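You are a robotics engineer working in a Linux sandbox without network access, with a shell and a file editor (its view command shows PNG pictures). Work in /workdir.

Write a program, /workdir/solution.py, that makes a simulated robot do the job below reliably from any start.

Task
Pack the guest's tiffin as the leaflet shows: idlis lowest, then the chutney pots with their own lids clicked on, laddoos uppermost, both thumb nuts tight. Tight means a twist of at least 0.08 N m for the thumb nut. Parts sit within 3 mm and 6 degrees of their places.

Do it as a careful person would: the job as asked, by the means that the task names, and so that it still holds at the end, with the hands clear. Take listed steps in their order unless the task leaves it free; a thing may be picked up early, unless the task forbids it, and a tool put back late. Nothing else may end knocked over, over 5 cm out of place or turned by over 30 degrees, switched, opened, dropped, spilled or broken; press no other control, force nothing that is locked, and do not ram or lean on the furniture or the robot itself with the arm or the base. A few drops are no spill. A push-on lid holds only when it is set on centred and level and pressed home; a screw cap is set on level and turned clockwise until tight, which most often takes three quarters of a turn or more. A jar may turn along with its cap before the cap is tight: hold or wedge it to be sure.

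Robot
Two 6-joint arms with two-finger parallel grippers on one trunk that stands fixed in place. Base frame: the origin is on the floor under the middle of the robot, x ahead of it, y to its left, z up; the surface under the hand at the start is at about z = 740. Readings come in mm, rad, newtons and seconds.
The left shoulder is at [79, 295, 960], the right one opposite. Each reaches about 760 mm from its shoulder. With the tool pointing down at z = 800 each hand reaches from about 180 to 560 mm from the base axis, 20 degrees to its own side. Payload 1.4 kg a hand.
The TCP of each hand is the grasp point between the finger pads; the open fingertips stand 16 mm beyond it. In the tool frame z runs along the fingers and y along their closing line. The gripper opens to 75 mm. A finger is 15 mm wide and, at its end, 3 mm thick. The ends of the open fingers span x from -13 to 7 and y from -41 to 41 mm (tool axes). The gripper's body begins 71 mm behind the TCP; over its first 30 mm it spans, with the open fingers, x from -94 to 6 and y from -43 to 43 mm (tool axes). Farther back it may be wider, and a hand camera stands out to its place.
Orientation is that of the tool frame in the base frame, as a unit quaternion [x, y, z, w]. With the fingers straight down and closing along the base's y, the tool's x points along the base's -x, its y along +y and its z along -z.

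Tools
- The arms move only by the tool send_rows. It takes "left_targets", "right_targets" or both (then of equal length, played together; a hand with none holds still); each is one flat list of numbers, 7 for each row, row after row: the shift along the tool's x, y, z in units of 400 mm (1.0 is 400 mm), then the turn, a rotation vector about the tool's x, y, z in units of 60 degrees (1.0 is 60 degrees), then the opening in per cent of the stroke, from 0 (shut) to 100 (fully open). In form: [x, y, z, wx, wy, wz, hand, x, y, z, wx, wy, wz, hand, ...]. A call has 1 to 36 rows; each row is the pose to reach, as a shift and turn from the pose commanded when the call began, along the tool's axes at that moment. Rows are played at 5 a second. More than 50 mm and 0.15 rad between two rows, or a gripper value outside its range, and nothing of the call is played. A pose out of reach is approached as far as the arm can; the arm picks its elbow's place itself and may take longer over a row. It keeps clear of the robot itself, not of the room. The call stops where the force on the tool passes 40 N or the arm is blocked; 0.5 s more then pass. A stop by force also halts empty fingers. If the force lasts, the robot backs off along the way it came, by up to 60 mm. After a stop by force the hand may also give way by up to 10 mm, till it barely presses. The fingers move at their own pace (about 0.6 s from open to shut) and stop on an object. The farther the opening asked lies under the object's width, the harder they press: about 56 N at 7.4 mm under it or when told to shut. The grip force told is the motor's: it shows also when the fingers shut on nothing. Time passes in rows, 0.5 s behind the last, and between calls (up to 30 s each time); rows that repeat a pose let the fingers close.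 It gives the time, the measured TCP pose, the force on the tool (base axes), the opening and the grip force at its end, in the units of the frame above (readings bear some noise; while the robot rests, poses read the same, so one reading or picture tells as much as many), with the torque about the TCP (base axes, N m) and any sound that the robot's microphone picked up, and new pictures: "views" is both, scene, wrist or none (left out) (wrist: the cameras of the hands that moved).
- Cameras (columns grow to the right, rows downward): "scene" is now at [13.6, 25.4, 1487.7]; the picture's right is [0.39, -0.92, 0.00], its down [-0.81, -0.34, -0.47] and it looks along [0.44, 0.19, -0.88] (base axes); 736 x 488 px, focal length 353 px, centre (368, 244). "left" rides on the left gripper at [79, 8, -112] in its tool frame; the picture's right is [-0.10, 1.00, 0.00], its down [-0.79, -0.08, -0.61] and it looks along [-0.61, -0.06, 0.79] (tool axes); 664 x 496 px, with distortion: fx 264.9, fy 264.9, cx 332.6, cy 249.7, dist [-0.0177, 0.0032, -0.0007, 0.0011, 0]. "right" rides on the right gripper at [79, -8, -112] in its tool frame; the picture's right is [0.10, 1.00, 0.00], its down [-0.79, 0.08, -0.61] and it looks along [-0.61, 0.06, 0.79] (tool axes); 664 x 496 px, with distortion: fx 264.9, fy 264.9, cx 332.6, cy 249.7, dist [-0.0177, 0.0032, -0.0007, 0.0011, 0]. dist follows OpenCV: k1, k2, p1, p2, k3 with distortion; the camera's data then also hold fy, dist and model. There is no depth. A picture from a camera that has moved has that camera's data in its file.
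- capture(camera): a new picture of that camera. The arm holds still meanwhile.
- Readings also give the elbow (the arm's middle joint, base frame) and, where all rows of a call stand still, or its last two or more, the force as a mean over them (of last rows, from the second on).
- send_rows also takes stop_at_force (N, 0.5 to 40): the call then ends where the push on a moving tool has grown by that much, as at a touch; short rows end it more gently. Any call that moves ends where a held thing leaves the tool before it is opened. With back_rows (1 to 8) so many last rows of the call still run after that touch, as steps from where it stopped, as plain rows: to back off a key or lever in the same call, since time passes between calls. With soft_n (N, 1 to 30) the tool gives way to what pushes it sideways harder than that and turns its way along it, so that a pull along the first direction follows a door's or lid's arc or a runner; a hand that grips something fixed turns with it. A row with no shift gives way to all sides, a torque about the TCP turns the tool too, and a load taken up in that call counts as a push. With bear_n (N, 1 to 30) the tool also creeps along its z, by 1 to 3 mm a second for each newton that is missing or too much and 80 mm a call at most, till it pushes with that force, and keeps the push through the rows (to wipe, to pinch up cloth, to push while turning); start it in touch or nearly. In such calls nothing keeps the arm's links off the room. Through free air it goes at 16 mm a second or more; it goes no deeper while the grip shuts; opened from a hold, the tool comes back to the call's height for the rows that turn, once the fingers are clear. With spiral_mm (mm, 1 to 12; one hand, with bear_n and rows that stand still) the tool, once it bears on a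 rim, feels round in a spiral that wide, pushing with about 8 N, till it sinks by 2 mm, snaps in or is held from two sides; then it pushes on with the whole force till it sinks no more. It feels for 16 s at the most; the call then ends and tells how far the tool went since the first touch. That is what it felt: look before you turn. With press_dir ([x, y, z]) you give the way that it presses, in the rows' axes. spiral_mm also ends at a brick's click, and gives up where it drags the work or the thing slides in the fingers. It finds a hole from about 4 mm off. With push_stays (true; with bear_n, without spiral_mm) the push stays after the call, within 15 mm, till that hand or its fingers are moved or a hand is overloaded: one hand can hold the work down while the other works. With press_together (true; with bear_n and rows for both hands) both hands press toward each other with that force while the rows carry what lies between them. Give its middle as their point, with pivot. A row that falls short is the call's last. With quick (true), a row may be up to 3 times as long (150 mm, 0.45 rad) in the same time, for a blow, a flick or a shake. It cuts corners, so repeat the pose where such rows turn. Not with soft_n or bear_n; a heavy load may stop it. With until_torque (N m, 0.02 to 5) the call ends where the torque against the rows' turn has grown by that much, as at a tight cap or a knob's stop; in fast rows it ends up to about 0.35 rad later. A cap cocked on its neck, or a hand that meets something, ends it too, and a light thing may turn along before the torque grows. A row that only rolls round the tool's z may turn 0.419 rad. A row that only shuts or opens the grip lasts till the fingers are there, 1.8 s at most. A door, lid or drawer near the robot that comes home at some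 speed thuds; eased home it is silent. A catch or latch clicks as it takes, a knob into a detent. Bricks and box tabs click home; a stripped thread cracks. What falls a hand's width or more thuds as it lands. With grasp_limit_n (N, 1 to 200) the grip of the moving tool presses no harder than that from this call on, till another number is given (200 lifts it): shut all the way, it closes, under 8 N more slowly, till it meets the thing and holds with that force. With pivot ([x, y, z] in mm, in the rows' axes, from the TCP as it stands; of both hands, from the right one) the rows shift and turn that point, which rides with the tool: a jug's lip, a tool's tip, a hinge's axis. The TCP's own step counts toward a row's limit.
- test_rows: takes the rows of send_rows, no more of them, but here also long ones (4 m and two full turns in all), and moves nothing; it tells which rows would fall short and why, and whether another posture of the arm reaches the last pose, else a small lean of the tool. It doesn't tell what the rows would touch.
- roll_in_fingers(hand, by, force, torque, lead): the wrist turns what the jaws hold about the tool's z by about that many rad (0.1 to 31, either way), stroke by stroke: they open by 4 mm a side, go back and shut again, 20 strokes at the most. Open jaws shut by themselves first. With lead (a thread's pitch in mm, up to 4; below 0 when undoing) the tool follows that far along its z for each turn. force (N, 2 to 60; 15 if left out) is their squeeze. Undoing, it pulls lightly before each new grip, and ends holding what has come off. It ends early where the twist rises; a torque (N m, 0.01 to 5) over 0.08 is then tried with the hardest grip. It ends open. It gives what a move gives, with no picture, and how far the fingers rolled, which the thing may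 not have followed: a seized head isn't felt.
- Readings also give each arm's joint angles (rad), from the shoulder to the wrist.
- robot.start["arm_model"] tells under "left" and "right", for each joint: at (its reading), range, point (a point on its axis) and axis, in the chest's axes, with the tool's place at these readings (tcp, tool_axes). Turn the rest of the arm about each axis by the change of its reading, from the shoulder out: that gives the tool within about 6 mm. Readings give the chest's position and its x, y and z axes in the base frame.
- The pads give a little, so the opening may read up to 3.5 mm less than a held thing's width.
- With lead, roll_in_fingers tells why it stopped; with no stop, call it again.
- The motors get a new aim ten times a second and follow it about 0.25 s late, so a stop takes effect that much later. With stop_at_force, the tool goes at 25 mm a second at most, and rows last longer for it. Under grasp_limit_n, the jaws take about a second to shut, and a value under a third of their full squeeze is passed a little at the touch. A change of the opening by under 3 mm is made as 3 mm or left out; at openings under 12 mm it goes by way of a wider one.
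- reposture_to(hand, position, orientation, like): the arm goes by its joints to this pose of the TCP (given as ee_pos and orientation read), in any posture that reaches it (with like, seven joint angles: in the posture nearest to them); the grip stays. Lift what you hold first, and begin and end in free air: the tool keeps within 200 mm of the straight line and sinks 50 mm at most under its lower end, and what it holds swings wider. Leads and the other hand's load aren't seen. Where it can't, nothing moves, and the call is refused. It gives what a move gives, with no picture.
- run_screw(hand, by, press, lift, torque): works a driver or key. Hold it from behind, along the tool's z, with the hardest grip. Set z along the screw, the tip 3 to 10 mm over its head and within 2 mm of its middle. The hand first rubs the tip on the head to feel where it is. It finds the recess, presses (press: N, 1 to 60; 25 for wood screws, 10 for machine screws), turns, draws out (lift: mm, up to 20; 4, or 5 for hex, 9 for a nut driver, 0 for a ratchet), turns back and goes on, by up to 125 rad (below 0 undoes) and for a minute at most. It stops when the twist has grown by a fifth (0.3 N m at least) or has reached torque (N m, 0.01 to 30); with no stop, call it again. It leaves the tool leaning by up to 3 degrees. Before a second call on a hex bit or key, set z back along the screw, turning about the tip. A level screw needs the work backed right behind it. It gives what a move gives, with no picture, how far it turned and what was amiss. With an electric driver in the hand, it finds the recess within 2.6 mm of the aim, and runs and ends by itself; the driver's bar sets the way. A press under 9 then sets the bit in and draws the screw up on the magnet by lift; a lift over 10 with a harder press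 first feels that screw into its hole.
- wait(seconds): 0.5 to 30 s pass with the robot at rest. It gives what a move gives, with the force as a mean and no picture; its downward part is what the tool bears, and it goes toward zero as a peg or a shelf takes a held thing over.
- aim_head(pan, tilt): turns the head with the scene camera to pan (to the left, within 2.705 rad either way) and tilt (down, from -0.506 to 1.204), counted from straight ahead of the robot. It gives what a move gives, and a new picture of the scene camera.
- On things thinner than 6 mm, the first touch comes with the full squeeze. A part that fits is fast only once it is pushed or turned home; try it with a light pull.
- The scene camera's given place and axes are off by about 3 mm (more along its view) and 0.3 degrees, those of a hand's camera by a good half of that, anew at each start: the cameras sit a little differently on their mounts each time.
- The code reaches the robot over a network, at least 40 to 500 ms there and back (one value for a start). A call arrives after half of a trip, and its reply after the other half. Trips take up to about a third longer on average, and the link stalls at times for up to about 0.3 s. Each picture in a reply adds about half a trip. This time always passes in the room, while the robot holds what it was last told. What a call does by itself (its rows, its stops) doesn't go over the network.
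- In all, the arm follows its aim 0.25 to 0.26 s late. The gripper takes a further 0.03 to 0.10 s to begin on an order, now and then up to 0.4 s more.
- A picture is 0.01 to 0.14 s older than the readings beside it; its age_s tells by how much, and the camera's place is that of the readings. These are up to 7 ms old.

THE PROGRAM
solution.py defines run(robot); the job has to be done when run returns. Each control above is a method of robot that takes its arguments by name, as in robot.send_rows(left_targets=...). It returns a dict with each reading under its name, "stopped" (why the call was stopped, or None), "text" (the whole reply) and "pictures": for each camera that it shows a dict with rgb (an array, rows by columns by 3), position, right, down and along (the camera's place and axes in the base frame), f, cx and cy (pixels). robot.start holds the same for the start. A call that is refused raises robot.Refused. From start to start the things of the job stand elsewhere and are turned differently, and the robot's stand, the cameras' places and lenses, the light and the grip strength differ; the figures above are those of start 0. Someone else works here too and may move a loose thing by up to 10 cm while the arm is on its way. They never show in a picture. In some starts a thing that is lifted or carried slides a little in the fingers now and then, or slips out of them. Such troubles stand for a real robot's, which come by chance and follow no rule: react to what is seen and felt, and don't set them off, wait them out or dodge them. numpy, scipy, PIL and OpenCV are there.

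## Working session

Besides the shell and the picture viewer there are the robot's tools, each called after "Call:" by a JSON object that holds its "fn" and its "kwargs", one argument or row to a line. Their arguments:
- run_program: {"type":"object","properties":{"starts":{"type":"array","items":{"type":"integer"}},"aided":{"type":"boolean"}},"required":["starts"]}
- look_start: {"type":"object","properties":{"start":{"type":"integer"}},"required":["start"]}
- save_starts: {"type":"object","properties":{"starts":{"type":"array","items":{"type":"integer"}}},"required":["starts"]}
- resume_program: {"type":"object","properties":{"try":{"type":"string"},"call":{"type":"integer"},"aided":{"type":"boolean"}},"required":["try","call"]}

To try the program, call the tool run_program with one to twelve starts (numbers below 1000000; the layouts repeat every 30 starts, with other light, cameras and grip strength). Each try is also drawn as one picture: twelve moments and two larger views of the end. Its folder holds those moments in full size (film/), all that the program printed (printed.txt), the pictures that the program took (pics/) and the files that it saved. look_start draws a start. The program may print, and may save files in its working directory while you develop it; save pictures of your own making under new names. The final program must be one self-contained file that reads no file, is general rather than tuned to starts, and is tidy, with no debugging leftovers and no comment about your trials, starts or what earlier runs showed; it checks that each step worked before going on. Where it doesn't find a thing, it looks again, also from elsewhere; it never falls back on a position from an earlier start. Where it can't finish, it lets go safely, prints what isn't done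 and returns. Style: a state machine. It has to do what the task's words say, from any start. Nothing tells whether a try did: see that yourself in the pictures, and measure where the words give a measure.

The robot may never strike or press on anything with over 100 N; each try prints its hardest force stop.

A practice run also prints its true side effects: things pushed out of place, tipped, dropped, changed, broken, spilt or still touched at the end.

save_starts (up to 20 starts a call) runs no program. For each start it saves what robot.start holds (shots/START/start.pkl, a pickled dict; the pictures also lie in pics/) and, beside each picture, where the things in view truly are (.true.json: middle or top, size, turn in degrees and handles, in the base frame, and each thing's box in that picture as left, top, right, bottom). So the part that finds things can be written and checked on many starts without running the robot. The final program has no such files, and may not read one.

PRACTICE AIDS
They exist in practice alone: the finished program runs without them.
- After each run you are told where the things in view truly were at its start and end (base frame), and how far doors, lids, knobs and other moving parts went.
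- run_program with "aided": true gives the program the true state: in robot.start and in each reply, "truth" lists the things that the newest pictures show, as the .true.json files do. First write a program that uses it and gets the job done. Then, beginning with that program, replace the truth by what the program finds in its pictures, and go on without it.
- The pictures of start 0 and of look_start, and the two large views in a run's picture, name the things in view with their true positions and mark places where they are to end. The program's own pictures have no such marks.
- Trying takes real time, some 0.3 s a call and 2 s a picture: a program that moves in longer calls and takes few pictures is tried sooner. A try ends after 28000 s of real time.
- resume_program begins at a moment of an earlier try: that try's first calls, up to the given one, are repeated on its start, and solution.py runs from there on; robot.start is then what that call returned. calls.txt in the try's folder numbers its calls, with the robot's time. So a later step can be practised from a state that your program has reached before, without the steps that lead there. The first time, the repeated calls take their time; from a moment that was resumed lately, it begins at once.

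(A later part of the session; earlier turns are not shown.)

```bash
cd /workdir && wc -l src/*.py && cat dev/hooks.py dev/harness.py dev/x6.py dev/mk.sh
```

```text
   184 src/01_geometry.py
   197 src/03_shapes.py
   320 src/04_vision.py
   183 src/05_belief.py
   406 src/06_world.py
   401 src/07_planning.py
   168 src/08_arm.py
   258 src/09_skills.py
   310 src/10_job.py
  2427 total
# ---- dev hooks: overlays on each look, truth comparisons, saved states
DEV=dict(robot=None,job=None,tag=''); T0=time.time()
def layout(robot):
    f=[t for t in robot.start.get('truth',[]) if t['name']=='tiffin frame']
    return {(457,213):0,(467,232):2,(468,173):7,(491,67):21,(460,140):14,(474,154):20,(534,-5):28}.get(tuple(round(v) for v in f[0]['centre'][:2])) if f else None
def skip(job,*kinds):
    job.steps[:]=[s for s in job.steps if s.kind not in kinds]
_follow=World.follow
LOOKS={}
def follow(self,picture,camera,*a,**k):
    import io
    room,self.room=self.room,None; b=io.BytesIO(); _P(b).dump((self,camera,picture.white,DEV.get('width'))); self.room=room; open('raw/%04d.look'%DEV['robot'].n,'wb').write(b.getvalue())
    f=_follow(self,picture,camera,*a,**k); DEV['last']=(picture,camera,f); return f
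World.follow=follow
def cmp(th):
    c=carry(th.pose(),[0,0,th.kind.height/2]); T=[t for t in DEV['robot'].truth if NAMES.get(t['name']) is th.kind]
    if not T: return ''
    t=min(T,key=lambda t:norm(c-t['centre']))
    return '' if norm(c-t['centre'])>30 else ' | truth %s yaw %d tilt %d z %s'%(np.array(t['centre']),t['yaw'],t['tilt'],t['foot_top_z'])
_look=Arm.look
def look(self,*a,**k):
    before=self.load.local if self.load else None; DEV['width']=self.width
    f=_look(self,*a,**k); p,cam,_=DEV['last']; n=self.robot.n
    overlay(p,cam,self.world.things,'o_%04d_%s.jpg'%(n,DEV['tag']),f)
    job=DEV['job']; th=self.load or (job.move.thing if job.move else None); o=''
    if th:
        o=' %s %s %s'%(th.kind.name,'%.2f/%.2f'%(f[th].support,f[th].seen) if th in f else 'UNSEEN',show(th.pose()))+cmp(th)
        if self.load: t=twist_between(before,th.local); o+=' inhand '+str(np.r_[t[:3]/DEG,t[3:]].round(1))
    d=[t.kind.name for t in self.world.things if t.doubted and t.loose]
    print('  #%d look %d%s'%(n,len(f),o),*(['doubted',d] if d else []))
    return f
Arm.look=look
_settle=Arm.settle
def settle(self,goal,marks,*a,**k):
    m=self.miss(goal,marks); n=self.robot.n; r=_settle(self,goal,marks,*a,**k); print('    settle %.1f -> %.1f (%d)'%(m,r,self.robot.n-n)); return r
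Arm.settle=settle
_sf=Arm.set_fingers
def set_fingers(self,opening,*a,**k):
    r=_sf(self,opening,*a,**k); print('    #%d fingers %.1f -> %.1f  F %.1f'%(self.robot.n,opening,self.width,r[self.side+'_grip_force'])); return r
Arm.set_fingers=set_fingers
_errors=Step.errors
def errors(self):
    print('   RESULT',self.kind.name,show(self.thing.local),'off',twist_between(self.place,self.thing.local)[3:].round(1)); return _errors(self)
Step.errors=errors
def dev_run(robot,job,state,stop=lambda job,name:False):
    DEV.update(robot=robot,job=job)
    try:
        while state is not None:
            name=state.__name__; st=job.step; k=job.steps.index(st) if st else 99; DEV['tag']='%d%s'%(k,name); t0=time.process_time()
            if name in ('choose',): save_state(robot,job,DEV['tag'])
            if stop(job,name): break
            print('#%d == %s step %d %s'%(robot.n,name,k,st and st.kind.name))
            state=job.attempt(state)
            if name=='choose' and job.move and state in (job.fetch,job.drag): m=job.move; print('   plan',m.arm.side,m.thing.kind.name,show(m.thing.pose()),'pitch %.0f'%(pitch_of(m.grasp)/DEG),'to',show(m.spot if m.spot is not None else job.step.target()),'%.1fs'%(time.process_time()-t0))
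    except Exception:
        print(traceback.format_exc())
    finally:
        robot.save(); print('END clock',robot.log[-1][2].get('clock'),'cpu %.0f'%time.process_time(),'real %.0f'%(time.time()-T0))
def resume(robot,path):
    robot=Logged(robot); job=load_state(robot,path)
    return robot,job
def run(robot):
    robot=Logged(robot); job=Job(robot); dev_run(robot,job,job.survey)
# ---- dev harness: logging, overlays, saved states
import pickle, copyreg, glob, os, time, traceback
np.set_printoptions(precision=2, suppress=True, linewidth=170)
NAMES={'tiffin frame':FRAME,'tiffin tin':TIN,'tiffin lid':LID,'tiffin handle':HANDLE,'small idli':IDLI,'laddoo':LADDOO,'thumb nut':NUT,'green chutney pot':POTS[0],'red chutney pot':POTS[1],'green pot lid':CAPS[0],'red pot lid':CAPS[1]}
os.makedirs('raw',exist_ok=True)
def keep(rgb,name): cv2.imwrite(name,np.asarray(rgb)); return name
class Logged:
    def __init__(self, robot):
        self._r=robot; self.start=robot.start; self.Refused=robot.Refused; self.log=[('start',{},robot.start)]; self.n=0; self.truth=robot.start.get('truth',[])
    def __getattr__(self, name):
        f=getattr(self._r,name)
        def call(**kw):
            self.n+=1
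            r=f(**kw); self.log.append((name,kw,dict(r,pictures={k:dict(p,rgb=keep(p['rgb'],'raw/%04d_%s.png'%(self.n,k))) for k,p in r.get('pictures',{}).items()})))
            if r.get('pictures') and 'truth' in r: self.truth=r['truth']
            if r.get('stopped'): print('   #%d STOP'%self.n,r['stopped'])
            for line in r['text'].split('\n'):
                if 'sound' in line or 'heard' in line or 'out of reach' in line: print('   #%d'%self.n,line)
            return r
        return call
    def save(self):
        for n,k,r in self.log:
            for p in r.get('pictures',{}).values():
                if isinstance(p['rgb'],np.ndarray): p['rgb']=cv2.imencode('.png',p['rgb'])[1].tobytes()
        pickle.dump(self.log,open('log.pkl','wb'))
def overlay(p,cam,things,name,found={},scale=2):
    im=cv2.resize(np.clip(p.rgb*130/np.percentile(p.rgb,70),0,255).astype(np.uint8),None,fx=scale,fy=scale,interpolation=cv2.INTER_CUBIC)
    for t in things:
        Z=t.seen_from(cam)[0]
        if Z[2,3]<40: continue
        P,uv,n=contour(p,t.kind,Z); uv=uv[p.shows(uv)]
        if t.kind is FRAME: uv=np.vstack([uv,p.project(carry(Z,both_ends(arc(ROD_X,ROD_TOP,2.2,spacing=1.5))[:,:3]))])
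        for a in uv: cv2.circle(im,tuple(((a+.5)*scale*16).astype(int)-8),10,(255,255,0) if t in found else (255,0,0),-1,cv2.LINE_AA,4)
    cv2.imwrite(name,im[:,:,::-1],[cv2.IMWRITE_JPEG_QUALITY,90])
def show(T):
    return '%s yaw %.1f tilt %.1f'%(np.round(T[:3,3],1),yaw_of(T)/DEG,tilt_of(T)/DEG)
class _P(pickle.Pickler):
    def persistent_id(self,o):
        if isinstance(o,Kind): return ('kind',o.name)
        if isinstance(o,Logged): return ('robot',)
        if isinstance(o,type) and globals().get(o.__name__) is o and o.__module__==World.__module__: return ('class',o.__name__)
def save_state(robot,state,tag):
    with open('state_%04d_%s.pkl'%(robot.n,tag),'wb') as f: _P(f).dump(state)
def load_state(robot,path):
    class U(pickle.Unpickler):
        def persistent_load(self,k):
            return robot if k[0]=='robot' else globals()[k[1]] if k[0]=='class' else {q.name:q for q in KINDS}[k[1]]
    robot.n=int(os.path.basename(path).split('_')[1])
    return U(open(path,'rb')).load()

import builtins
_out=open('out.txt','w',buffering=1)
def print(*a,**k): builtins.print(*a,**k,file=_out)
MAXREC=2
def run(robot):
    robot=Logged(robot); job=Job(robot); count=[0]
    def stop(job,name):
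        count[0]+=name=='recover'
        return count[0]>MAXREC or (name=='search' and job.step.setbacks>2)
    dev_run(robot,job,job.survey,stop)
#!/bin/bash
# mk.sh extra...: solution.py = src modules + harness + hooks + extra
cd /workdir; cat src/*.py dev/harness.py dev/hooks.py "$@" > solution.py; python3 -m py_compile solution.py
```

```bash
cd /workdir && cat src/10_job.py
```

```text
# ------------------------------------------------------------------ the job

NUT_SEAT = TIN_SEAT + 3 * TIN_PITCH + KNOB_TOP + STRIP_TOP
PATIENCE = 8        # setbacks that one step may take, and as many detours
DETOUR_COST = 6.0   # of setting a thing down on the way to take it better


@dataclass(eq=False)
class Step:
    """One picture of the leaflet: a part goes to `place`, in the axes of the part that `base` brought."""
    kind: Kind
    base: "Step" = None
    place: np.ndarray = None
    thing: Thing = None
    done: bool = False
    setbacks: int = 0
    detours: int = 0

    def target(self):
        return self.place if self.base is None else self.base.thing.pose() @ self.place

    def errors(self):
        """How far the part lies beside and above its place, and how far it leans."""
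        off = self.thing.local[:3, 3] - self.place[:3, 3]
        return norm(off[:2]), off[2], tilt_of(self.thing.local)


def leaflet():
    steps = [frame := Step(FRAME)]

    def add(kind, base, z, radius=0.0, degrees=0):
        steps.append(Step(kind, base, pose(np.eye(3), radius * heading(degrees * DEG) + z * UP)))
        return steps[-1]

    tin = add(TIN, frame, TIN_SEAT)
    for degrees in (210, 330, 90):
        add(IDLI, tin, TIN_FLOOR, IDLI_RING, degrees)
    tin = add(TIN, frame, TIN_SEAT + TIN_PITCH)
    pots = [add(kind, tin, TIN_FLOOR, POT_RING, degrees) for kind, degrees in zip(POTS, (90, 270))]
    for kind, pot in zip(CAPS, pots):
        add(kind, pot, CAP_SEAT)
    tin = add(TIN, frame, TIN_SEAT + 2 * TIN_PITCH)
    for degrees in (45, 135, 225, 315):
        add(LADDOO, tin, TIN_FLOOR, LADDOO_RING, degrees)
    add(LID, frame, TIN_SEAT + 3 * TIN_PITCH)
    add(HANDLE, frame, NUT_SEAT - STRIP_TOP)
    for degrees in (0, 180):
        add(NUT, frame, ROD_TOP - NUT_SINKS, ROD_X, degrees)
    return steps


@dataclass
class Move:
    """Bringing one thing to a step's place, or else to a spot on the table."""
    arm: Worker
    thing: Thing
    grasp: np.ndarray
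    spot: np.ndarray = None


HEAD_VIEWS = ((0.55, 0.95), (-0.15, 1.0))
# x, y, yaw and pitch (degrees) from which each hand looks over its side of the table.
OVERVIEWS = {"left": ((400, 330, 0, 12), (380, 420, 25, 16), (330, 300, 75, 8), (330, 250, -80, 8), (400, 60, -35, 24)),
             "right": ((400, -200, 10, 12), (340, -260, -70, 8), (330, -200, 95, 8), (400, -20, 35, 24), (300, -80, 20, 0))}


class Job:
    """The state machine.  Each state is a method that does its work and returns the next state.

    survey -> choose -> fetch -> put_in -> check -> choose ... -> tighten -> finish
    choose may also lead to search, to drag, or by fetch to set_aside; a setback leads to recover.
    """

    def __init__(self, robot):
        self.robot, self.world = robot, World()
        self.arms = [Worker(robot, self.world, side) for side in SIDES]
        self.head = Head(self.world)
        self.steps = leaflet()
        self.loose_nuts = [step for step in self.steps if step.kind is NUT]
        self.arm = self.move = None

    @property
    def step(self):
        return next((step for step in self.steps if not step.done), next(iter(self.loose_nuts), None))

    def run(self):
        state = self.survey
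        while state is not None:
            state = self.attempt(state)

    def attempt(self, state):
        try:
            return state()
        except (Setback, self.robot.Refused) as setback:
            print("Setback:", setback)
            self.step.setbacks += 1
            return self.recover if self.step.setbacks < PATIENCE + 3 else self.finish

    def use(self, arm):
        """Gets the other hand out of the way."""
        for self.arm in self.arms:
            if self.arm is not arm:
                self.arm.park()
        self.arm = arm
        return arm

    def look_from_head(self, least=SURE):
        self.use(None)
        for pan, tilt in HEAD_VIEWS:
            picture = self.head.picture(self.robot.aim_head(pan=pan, tilt=tilt))
            self.world.follow(picture, self.head.camera)
            self.world.discover(picture, self.head.camera, self.world.unaccounted(), least)
            yield picture

    def look_from_hand(self, arm, least=SURE):
        for x, y, yaw, pitch in OVERVIEWS[arm.side]:
            view = pose(tool_axes(yaw * DEG, pitch * DEG), [x, y, 960])
            if Clutter(self.world).gap_at(view, arm.shape()) > 10:
                self.use(arm).go(view)
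                yield arm.look(least)

    def supply(self):
        """The things that could serve the present step."""
        if self.step.thing in self.world.things:
            return [self.step.thing]
        used = [step.thing for step in self.steps if step.done]
        spare = [thing for thing in self.world.of_kind(self.step.kind) if thing not in used]
        return [thing for thing in spare if not thing.loose] or [thing for thing in spare if not thing.doubted]

    def ready(self):
        """Whether it is known where the frame and a part for the present step are."""
        return self.supply() and self.steps[0].thing not in self.world.unaccounted()

    def plan(self, things, place, spot=None):
        """Picks the best hand, thing and grasp for filling a place, if there is any; gives each hand's plan."""
        plans = sorted((Transfer(arm, self.world, things, place) for arm in self.arms),
                       key=lambda plan: plan.cost + 0.5 * plan.hand.parked)
        self.move = plans[0].thing and Move(plans[0].hand, plans[0].thing, plans[0].grasp, spot)
        return plans

    def put_aside(self, things, *reaches):
        """Plans to bring one of these things to a free spot in reach of a group of hands; the first groups are better."""
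        self.step.detours += 1
        thing = things[0]
        for hands in reaches:
            for spot in plan_aside(self.world, hands, thing, self.steps[0].place):
                if self.plan(things, spot, spot)[0].cost < 15:
                    return self.fetch
        cost, tool, spot, arm = min(((*plan_drag(arm, self.world, thing), arm) for arm in self.arms), key=lambda plan: plan[0])
        if tool is None:
            thing.failed_grasps.clear()
            raise Setback("neither hand can take the %s" % thing.kind.name)
        self.move = Move(arm, thing, tool, spot)
        return self.drag

    # -------------------------------------------------------------- states

    def survey(self):
        """Finds the parts and the room, and calibrates both hands against them."""
        for arm in self.arms:
            arm.find_fingers(Picture(self.robot.start["pictures"][arm.side]))
        for picture in self.look_from_head():
            self.world.room.take_in(picture, self.head.camera.pose())
        self.world.room.work_out(self.world.things)
        for arm in self.arms[::-1]:
            list(self.look_from_hand(arm))
        self.world.room.work_out(self.world.things)
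        return self.search if self.world.unaccounted() else self.choose

    def search(self):
        """Looks again, and from elsewhere, for what is missing."""
        for least in (SURE, TRUSTED):
            for _ in itertools.chain(self.look_from_head(least), *(self.look_from_hand(arm, least) for arm in self.arms)):
                if not self.world.unaccounted():
                    return self.choose
            if self.ready():
                return self.choose
        self.step.setbacks += 2
        raise Setback("the %s is nowhere to be seen" % self.step.kind.name)

    def choose(self):
        """Plans the next move."""
        step, self.move = self.step, None
        if step is None or max(step.setbacks, step.detours) >= PATIENCE:
            return self.finish
        if step.done:
            return self.tighten
        if not self.ready():
            return self.search
        if step.kind is FRAME:
            step.thing = self.supply()[0]
            step.place, in_the_way = plan_stand(self.world, self.arms, step.thing)
            if in_the_way:
                return self.put_aside(in_the_way[:1], self.arms, self.arms[:1], self.arms[1:])
            if np.allclose(step.place[:3, 3], step.thing.pose()[:3, 3]):
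                step.thing.align_with(step.place)
                step.done = True
                return self.choose
        plans = self.plan(self.supply(), step.target())
        if self.move and (plans[0].cost < DETOUR_COST or step.detours > 1 or not self.move.thing.loose):
            return self.fetch
        handiest = min(plans, key=Transfer.ideal_cost)
        if self.move and plans[0].cost < handiest.ideal_cost() + DETOUR_COST:
            return self.fetch
        return self.put_aside(self.supply(), [handiest.hand], self.arms)

    def drag(self):
        move = self.move
        self.use(move.arm).drag(move.thing, move.grasp, move.spot[:3, 3] - move.thing.pose()[:3, 3])
        return self.choose

    def fetch(self):
        move = self.move
        move.thing.failed_grasps.append((move.arm, move.thing.pose() @ move.grasp))
        self.use(move.arm).pick(move.thing, move.grasp)
        move.thing.failed_grasps.clear()
        return self.put_in if move.spot is None else self.set_aside

    def set_aside(self):
        self.arm.set_down(None, lambda: self.move.spot)
        self.arm.look()
        return self.choose

    def put_in(self):
        step, arm = self.step, self.arm
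        base = step.base and step.base.thing
        if step.kind in HOLES_AT:
            arm.thread(base, step.target)
        elif step.kind in CAPS:
            arm.snap_on(base, step.target)
        elif step.kind is NUT:
            arm.start_nut(base, step.target)
        else:
            arm.set_down(base, step.target)
        step.thing = self.move.thing
        return self.check

    def check(self):
        """Looks whether the part rests at its place; if not, it is taken up again."""
        step, arm = self.step, self.arm
        seen = [step.thing in arm.look()]
        arm.rise()
        seen.append(arm.inspect(step.thing))
        if step.kind.skin is None:
            step.thing.align_with(step.place)
        if step.base is not None:
            aside, above, lean = step.errors()
            if step.kind in CAPS:
                step.base.thing.local = shifted(step.base.thing.local, (step.thing.local[:3, 3] - step.place[:3, 3]) * [1, 1, 0])
                step.thing.local = step.place
            elif not any(seen) and step.kind is not HANDLE:
                self.world.lose(step.thing)
                raise Setback("the %s is not where it was put" % step.kind.name)
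            elif any(seen) and (max(aside, above) > 2.8 + step.setbacks or (step.kind.skin is None and lean > 3 * DEG)):
                raise Setback("the %s does not sit right" % step.kind.name)
            step.thing.seat(step.place, step.kind in (*HOLES_AT, *CAPS, NUT))
        step.done = True
        return self.choose

    def tighten(self):
        step = self.step
        seat = step.target()[:3, 3] + (NUT_SEAT - step.place[2, 3]) * UP
        stroke, arm = max(((plan_stroke(arm, Clutter(self.world, [step.thing]), seat), arm) for arm in self.arms),
                          key=lambda plan: len(plan[0]))
        if len(stroke) < 3:
            raise Setback("neither hand has room to turn the nut")
        self.use(arm).screw(step.thing, NUT_SEAT, stroke)
        self.loose_nuts.remove(step)
        return self.choose

    def recover(self):
        """Gets the hand free, and finds out how things stand."""
        arm = self.arm
        if arm is None:
            return self.choose
        if arm.load is not None and arm.grips(arm.load.kind):
            arm.rise()
            arm.watch(3.0)
            spots = plan_aside(self.world, [arm], arm.load, self.steps[0].place)
            self.move = Move(arm, arm.load, None, spots[self.step.setbacks % len(spots)])
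            return self.set_aside
        if arm.load is not None:
            self.world.lose(arm.load)
            arm.load = None
        arm.set_fingers(arm.width + 5 if arm.opening < arm.width - 1 else arm.opening)
        arm.rise()
        arm.look()
        for tin in [step.thing for step in self.steps if step.kind is TIN and step.done][-1:]:
            if self.world.missing:
                arm.inspect(tin)
        return self.search if self.world.unaccounted() else self.choose

    def finish(self):
        """Lets go of everything, clears the hands away and tells what is not done."""
        for arm in self.arms:
            try:
                if arm.load is not None and arm.grips(arm.load.kind):
                    arm.lower_and_open()
                arm.park()
            except (Setback, self.robot.Refused) as setback:
                print("Setback:", setback)
        for step in self.steps:
            if not step.done:
                print("Not done: putting in the", step.kind.name)
        for _ in self.loose_nuts:
            print("Not done: tightening a thumb nut")


def run(robot):
    Job(robot).run()
```

```bash
cd /workdir && cat src/09_skills.py
```

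```text
# ------------------------------------------------------------------ handling

FINGERTIPS = np.array([[0, 20, 10.0], [0, -20, 10.0]])
# Height of the underside of a part's holes above its foot.
HOLES_AT = {TIN: EAR_TOP - 3, LID: LID_TOP - 3, HANDLE: 0.0}
TIGHT = 0.15    # N m


def marks_of(kind):
    """Two points of a part that tell how well it lies."""
    x = ROD_X if kind.skin is None else 0.0
    return np.array([[x, 0, HOLES_AT.get(kind, 0.0)], [-x, 0, HOLES_AT.get(kind, 0.0)]])


class Worker(Arm):
    """What one hand can do with the parts.  Goals are functions, as every picture moves them a little."""

    def sight(self, thing):
        """Makes sure that a thing is still where the hand is heading."""
        before = thing.pose()
        if thing not in self.look() and thing.loose and thing.exposed > 0.45:
            thing.doubted = True
            raise Setback("the %s is not to be seen" % thing.kind.name)
        moved = twist_between(before, thing.pose())
        if norm(moved[3:]) > 10 or (thing.kind.skin is None and norm(moved[:3]) > 10 * DEG):
            raise Setback("the %s has moved" % thing.kind.name)

    def grips(self, kind):
        width = GRIPS[kind].width
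        return max(0.5 * width, width - 9, 1.8) < self.width < width + 6

    def load_marks(self):
        return carry(self.load.local, marks_of(self.load.kind))

    def pick(self, thing, grasp):
        kind, grip, packed = thing.kind, GRIPS[thing.kind], not thing.loose

        def goal(back):
            tool = thing.pose() @ grasp
            return shifted(tool, back * (UP if packed else -tool[:3, 2]))

        self.set_fingers(grip.width + (SNUG if packed else grip.gap), rows=1)
        self.go(hover_over(thing.pose() @ grasp, not packed))
        self.sight(thing)
        near = kind.height - grip.height + grip.depth + 4
        self.slide(goal(near), 10)
        self.sight(thing)
        self.settle(goal(near), FINGERTIPS, 2.0)
        self.slide(goal(0))
        if self.settle(goal(0), FINGERTIPS, 0.9) > 3:
            raise Setback("the fingers do not get down to the %s" % kind.name)
        self.set_fingers(0, grip.force, 3)
        if not self.grips(kind):
            raise Setback("the fingers missed the %s" % kind.name)
        in_hand = inverse(self.pose()) @ thing.pose()
        thing.pinch = carry(in_hand, pinch_of(kind, grasp)) * [1, 0, 1]
        self.load = thing
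        thing.reset(self.tool, shifted(in_hand, thing.pinch - carry(in_hand, pinch_of(kind, grasp))), np.zeros(6))
        thing.loosen(spread(2.5, 4.0, 1.0, 1.2) if kind.skin is None else spread(0.8, 0, 0.8, 1.0), thing.pinch)
        self.play([self.burdened(self.command, share) for share in (0.5, 1.0)])
        self.slide(shifted(self.pose(), 14 * UP))
        self.watch()
        if packed:
            self.rise()

    def watch(self, sliding=1.0):
        """Measures how the load sits in the fingers; gives all that was seen."""
        thing = self.load
        if not self.grips(thing.kind):
            raise Setback("the %s has slipped out" % thing.kind.name)
        thing.jolt(0.2 * sliding)
        for frame in self.world.of_kind(FRAME):
            frame.jolt(0.04)
        return self.look()

    def bring_over(self, base, target):
        """Carries the load over the pose target() on a base; gives the tool's pose for each height above that."""
        thing, clutter = self.load, Clutter(self.world)
        placed = plan_place(self, clutter, thing.kind, target(), thing.local)[1]
        if placed is None:
            raise Setback("the %s cannot be put in as it is held" % thing.kind.name)
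        variant, planned = inverse(target()) @ placed, target()

        def goal(height):
            return shifted(target() @ variant @ inverse(thing.local), height * UP)

        self.go(goal(rise_over(clutter, planned)))
        seen, tiffin = self.watch(2.0), self.world.tiffin()
        if base and not set(tiffin) & set(seen) and not set(tiffin) & set(self.watch()):
            tiffin[0].doubted = True
            raise Setback("the tiffin is not to be seen")
        if norm(target()[:3, 3] - planned[:3, 3]) > 10:
            return self.bring_over(base, target)
        return goal

    def line_up(self, goal, height, tolerance):
        """Brings the load exactly over its place."""
        if self.slide(goal(height + 1), 10)["stopped"] or self.miss(goal(height), FINGERTIPS) > 10:
            raise Setback("something is in the way of the %s" % self.load.kind.name)
        for _ in range(3):
            self.watch(0.4)
            if self.miss(goal(height), self.load_marks()) < 1.3 * tolerance:
                return
            self.settle(goal(height), self.load_marks(), tolerance, 3)

    def height_over(self, target):
        """How far the highest mark of the load still is above its place."""
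        marks = marks_of(self.load.kind)
        return (carry(self.load.pose(), marks) - carry(target(), marks))[:, 2].max()

    def let_go(self, base, wider):
        """Opens the fingers and rises clear."""
        self.play([self.burdened(self.command, share) for share in (-0.5, -1.0)])
        thing, self.load = self.load, None
        grip = GRIPS[thing.kind]
        self.set_fingers(max(self.width, grip.width) + wider, rows=3)
        thing.put_on(base)
        self.slide(shifted(self.pose(), (thing.kind.height - grip.height + grip.depth + 12) * UP))

    def set_down(self, base, target):
        """Puts the load on the table or into a tin."""
        over = self.bring_over(base, target)
        inward = unit((base.pose() - target())[:3, 3] * [1, 1, 0]) if base else np.zeros(3)

        def goal(height):
            return shifted(over(height), np.clip(height / 10, 0, 2.5) * inward)

        for height in (92, 44, 6) if base else (12,):
            if height + 8 < self.height_over(target):
                self.line_up(goal, height, 1.2 if height > 10 and base else 0.8 if base else 2.5)
        self.slide(goal(0))
        self.settle(goal(-0.3), self.load_marks(), 0.8 if base else 2.0, 3)
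        self.let_go(base, SNUG if base else 12)

    def thread(self, frame, target):
        """Lowers the load with its holes over the rods."""
        thing = self.load
        goal = self.bring_over(frame, target)
        entry = carry(frame.pose(), ROD_TOP * UP)[2] - carry(target(), marks_of(thing.kind))[:, 2].mean()
        within = entry - 12
        for attempt in range(6):
            if attempt and thing.doubted:
                self.measure_aside(goal(entry + 25))
            self.line_up(goal, entry + 4, 0.5)
            self.slide(goal(within), 2.5)
            self.watch()
            if self.height_over(target) < entry - 5:
                break
        else:
            raise Setback("the %s does not go onto the rods" % thing.kind.name)
        for height in np.linspace(within, 4, 2 + int(within / 60))[1:] if within > 10 else []:
            self.slide(goal(height), 8)
            self.watch()
        self.slide(goal(-1), 3)
        self.watch()
        for radius in (3, 5, 7):
            if self.height_over(target) > 2.5 and not thing.doubted:
                self.jiggle(radius)
                self.watch()
        self.let_go(frame, 10)

    def measure_aside(self, over):
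        """Holds the load over the bare table for a moment, where steel shows well."""
        self.slide(over, 10)
        aside = plan_backdrop(self, self.world, over)
        if aside is not None:
            self.go(aside)
            self.watch(3.0)
            self.go(over)

    def snap_on(self, pot, target):
        """Sets a lid on its pot and presses it home."""
        goal = self.bring_over(pot, target)
        for height in (30, 10):
            self.line_up(goal, height, 0.6)
        self.slide(goal(-1), 2)
        self.settle(goal(0), self.load_marks(), 0.8, 2)
        self.set_fingers(0, 28)
        start, foot = self.command, self.load_marks()[0]
        for low, high in itertools.pairwise((0, 13, 18, 23, 28, 33)):
            reply = self.play([self.bearing(start, force, foot) for force in [*np.linspace(low, high, 7)[1:], high]])
            if "snap" in reply["text"] or reply["stopped"]:
                break
        if not reply["stopped"]:
            self.play([self.bearing(start, force, foot) for force in np.linspace(high, 0, 7)])
        if "snap" not in reply["text"]:
            self.slide(goal(35))
            raise Setback("the %s does not click on" % self.load.kind.name)
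        self.let_go(pot, 5)

    def start_nut(self, frame, target):
        """Sets a nut on the end of its rod, where it sinks to the first turn of the thread."""
        goal = self.bring_over(frame, target)
        for _ in range(4):
            self.line_up(goal, NUT_SINKS + 4, 0.5)
            self.slide(goal(-2), 2)
            for radius in (0, 2, 3.5):
                if radius:
                    self.jiggle(radius)
                self.watch()
                if self.height_over(target) < NUT_SINKS / 2:
                    self.settle(goal(-0.5), self.load_marks(), 0.8, 2)
                    return self.let_go(frame, NUT_PLAY)
        raise Setback("the nut does not go onto its rod")

    def screw(self, nut, seat, stroke):
        """Turns a nut, stroke by stroke, until the twist rises at its seat (a height on the frame)."""
        def poses():
            return [shifted(tool, nut.pose()[:3, 3]) for tool in stroke]

        opening, advance = GRIPS[NUT].width + NUT_PLAY, LEAD * (len(stroke) - 1) / 36
        self.set_fingers(opening, rows=1)
        self.go(shifted(poses()[0], 45 * UP))
        self.look()
        self.slide(shifted(poses()[0], 14 * UP), 10)
        self.settle(shifted(poses()[0], 14 * UP), FINGERTIPS, 1.5, 3)
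        self.slide(poses()[0])
        for _ in range(int((nut.local[2, 3] - seat + 3) / advance) + 2):
            self.look()
            self.settle(poses()[0], FINGERTIPS, 1.2, 2)
            self.set_fingers(0, GRIPS[NUT].force)
            if not self.grips(NUT):
                raise Setback("the fingers missed the nut")
            start = yaw_of(self.pose())
            stopped = self.travel([poses()], 40, until_torque=TIGHT)["stopped"]
            turned = wrap(start - yaw_of(self.pose()) - 2.8) + 2.8
            self.set_fingers(opening)
            nut.local = shifted(nut.local, -LEAD * turned / (2 * np.pi) * UP)
            nut.belief.loosen(nut, spread(0, 0, 0, 0.1))
            nut.parent.jolt(0.3)
            if stopped and nut.local[2, 3] < seat + 2:
                return self.slide(shifted(self.pose(), 35 * UP))
            reached = min(int(turned / (10 * DEG) + 0.5), len(stroke) - 1)
            self.travel([[self.pose(), *poses()[reached::-1]]], 40)
        raise Setback("the nut does not get tight")

    def drag(self, thing, tool, shift):
        """Draws a flat thing over the table with the shut fingertips."""
        def goal(height):
            return shifted(thing.pose() @ tool, height * UP)

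        self.set_fingers(0, 10)
        self.go(goal(35))
        self.sight(thing)
        self.slide(goal(5))
        self.settle(goal(5), [SHUT_TIP], 1.5)
        self.slide(goal(0), 2)
        lag, start = twist_between(self.reading_for(goal(0)), self.command), goal(0)
        shares = np.r_[0, 0, 0, np.linspace(0, 1, 20), 1, 1]
        forces = np.r_[2, 4, np.full(22, 6), 0]
        self.play([self.bearing(nudged(self.reading_for(shifted(start, share * shift)), lag), force, SHUT_TIP)
                   for share, force in zip(shares, forces)])
        thing.local = shifted(thing.local, shift)
        thing.jolt(2.0)
        self.slide(shifted(self.pose(), 40 * UP))
        self.look()
```

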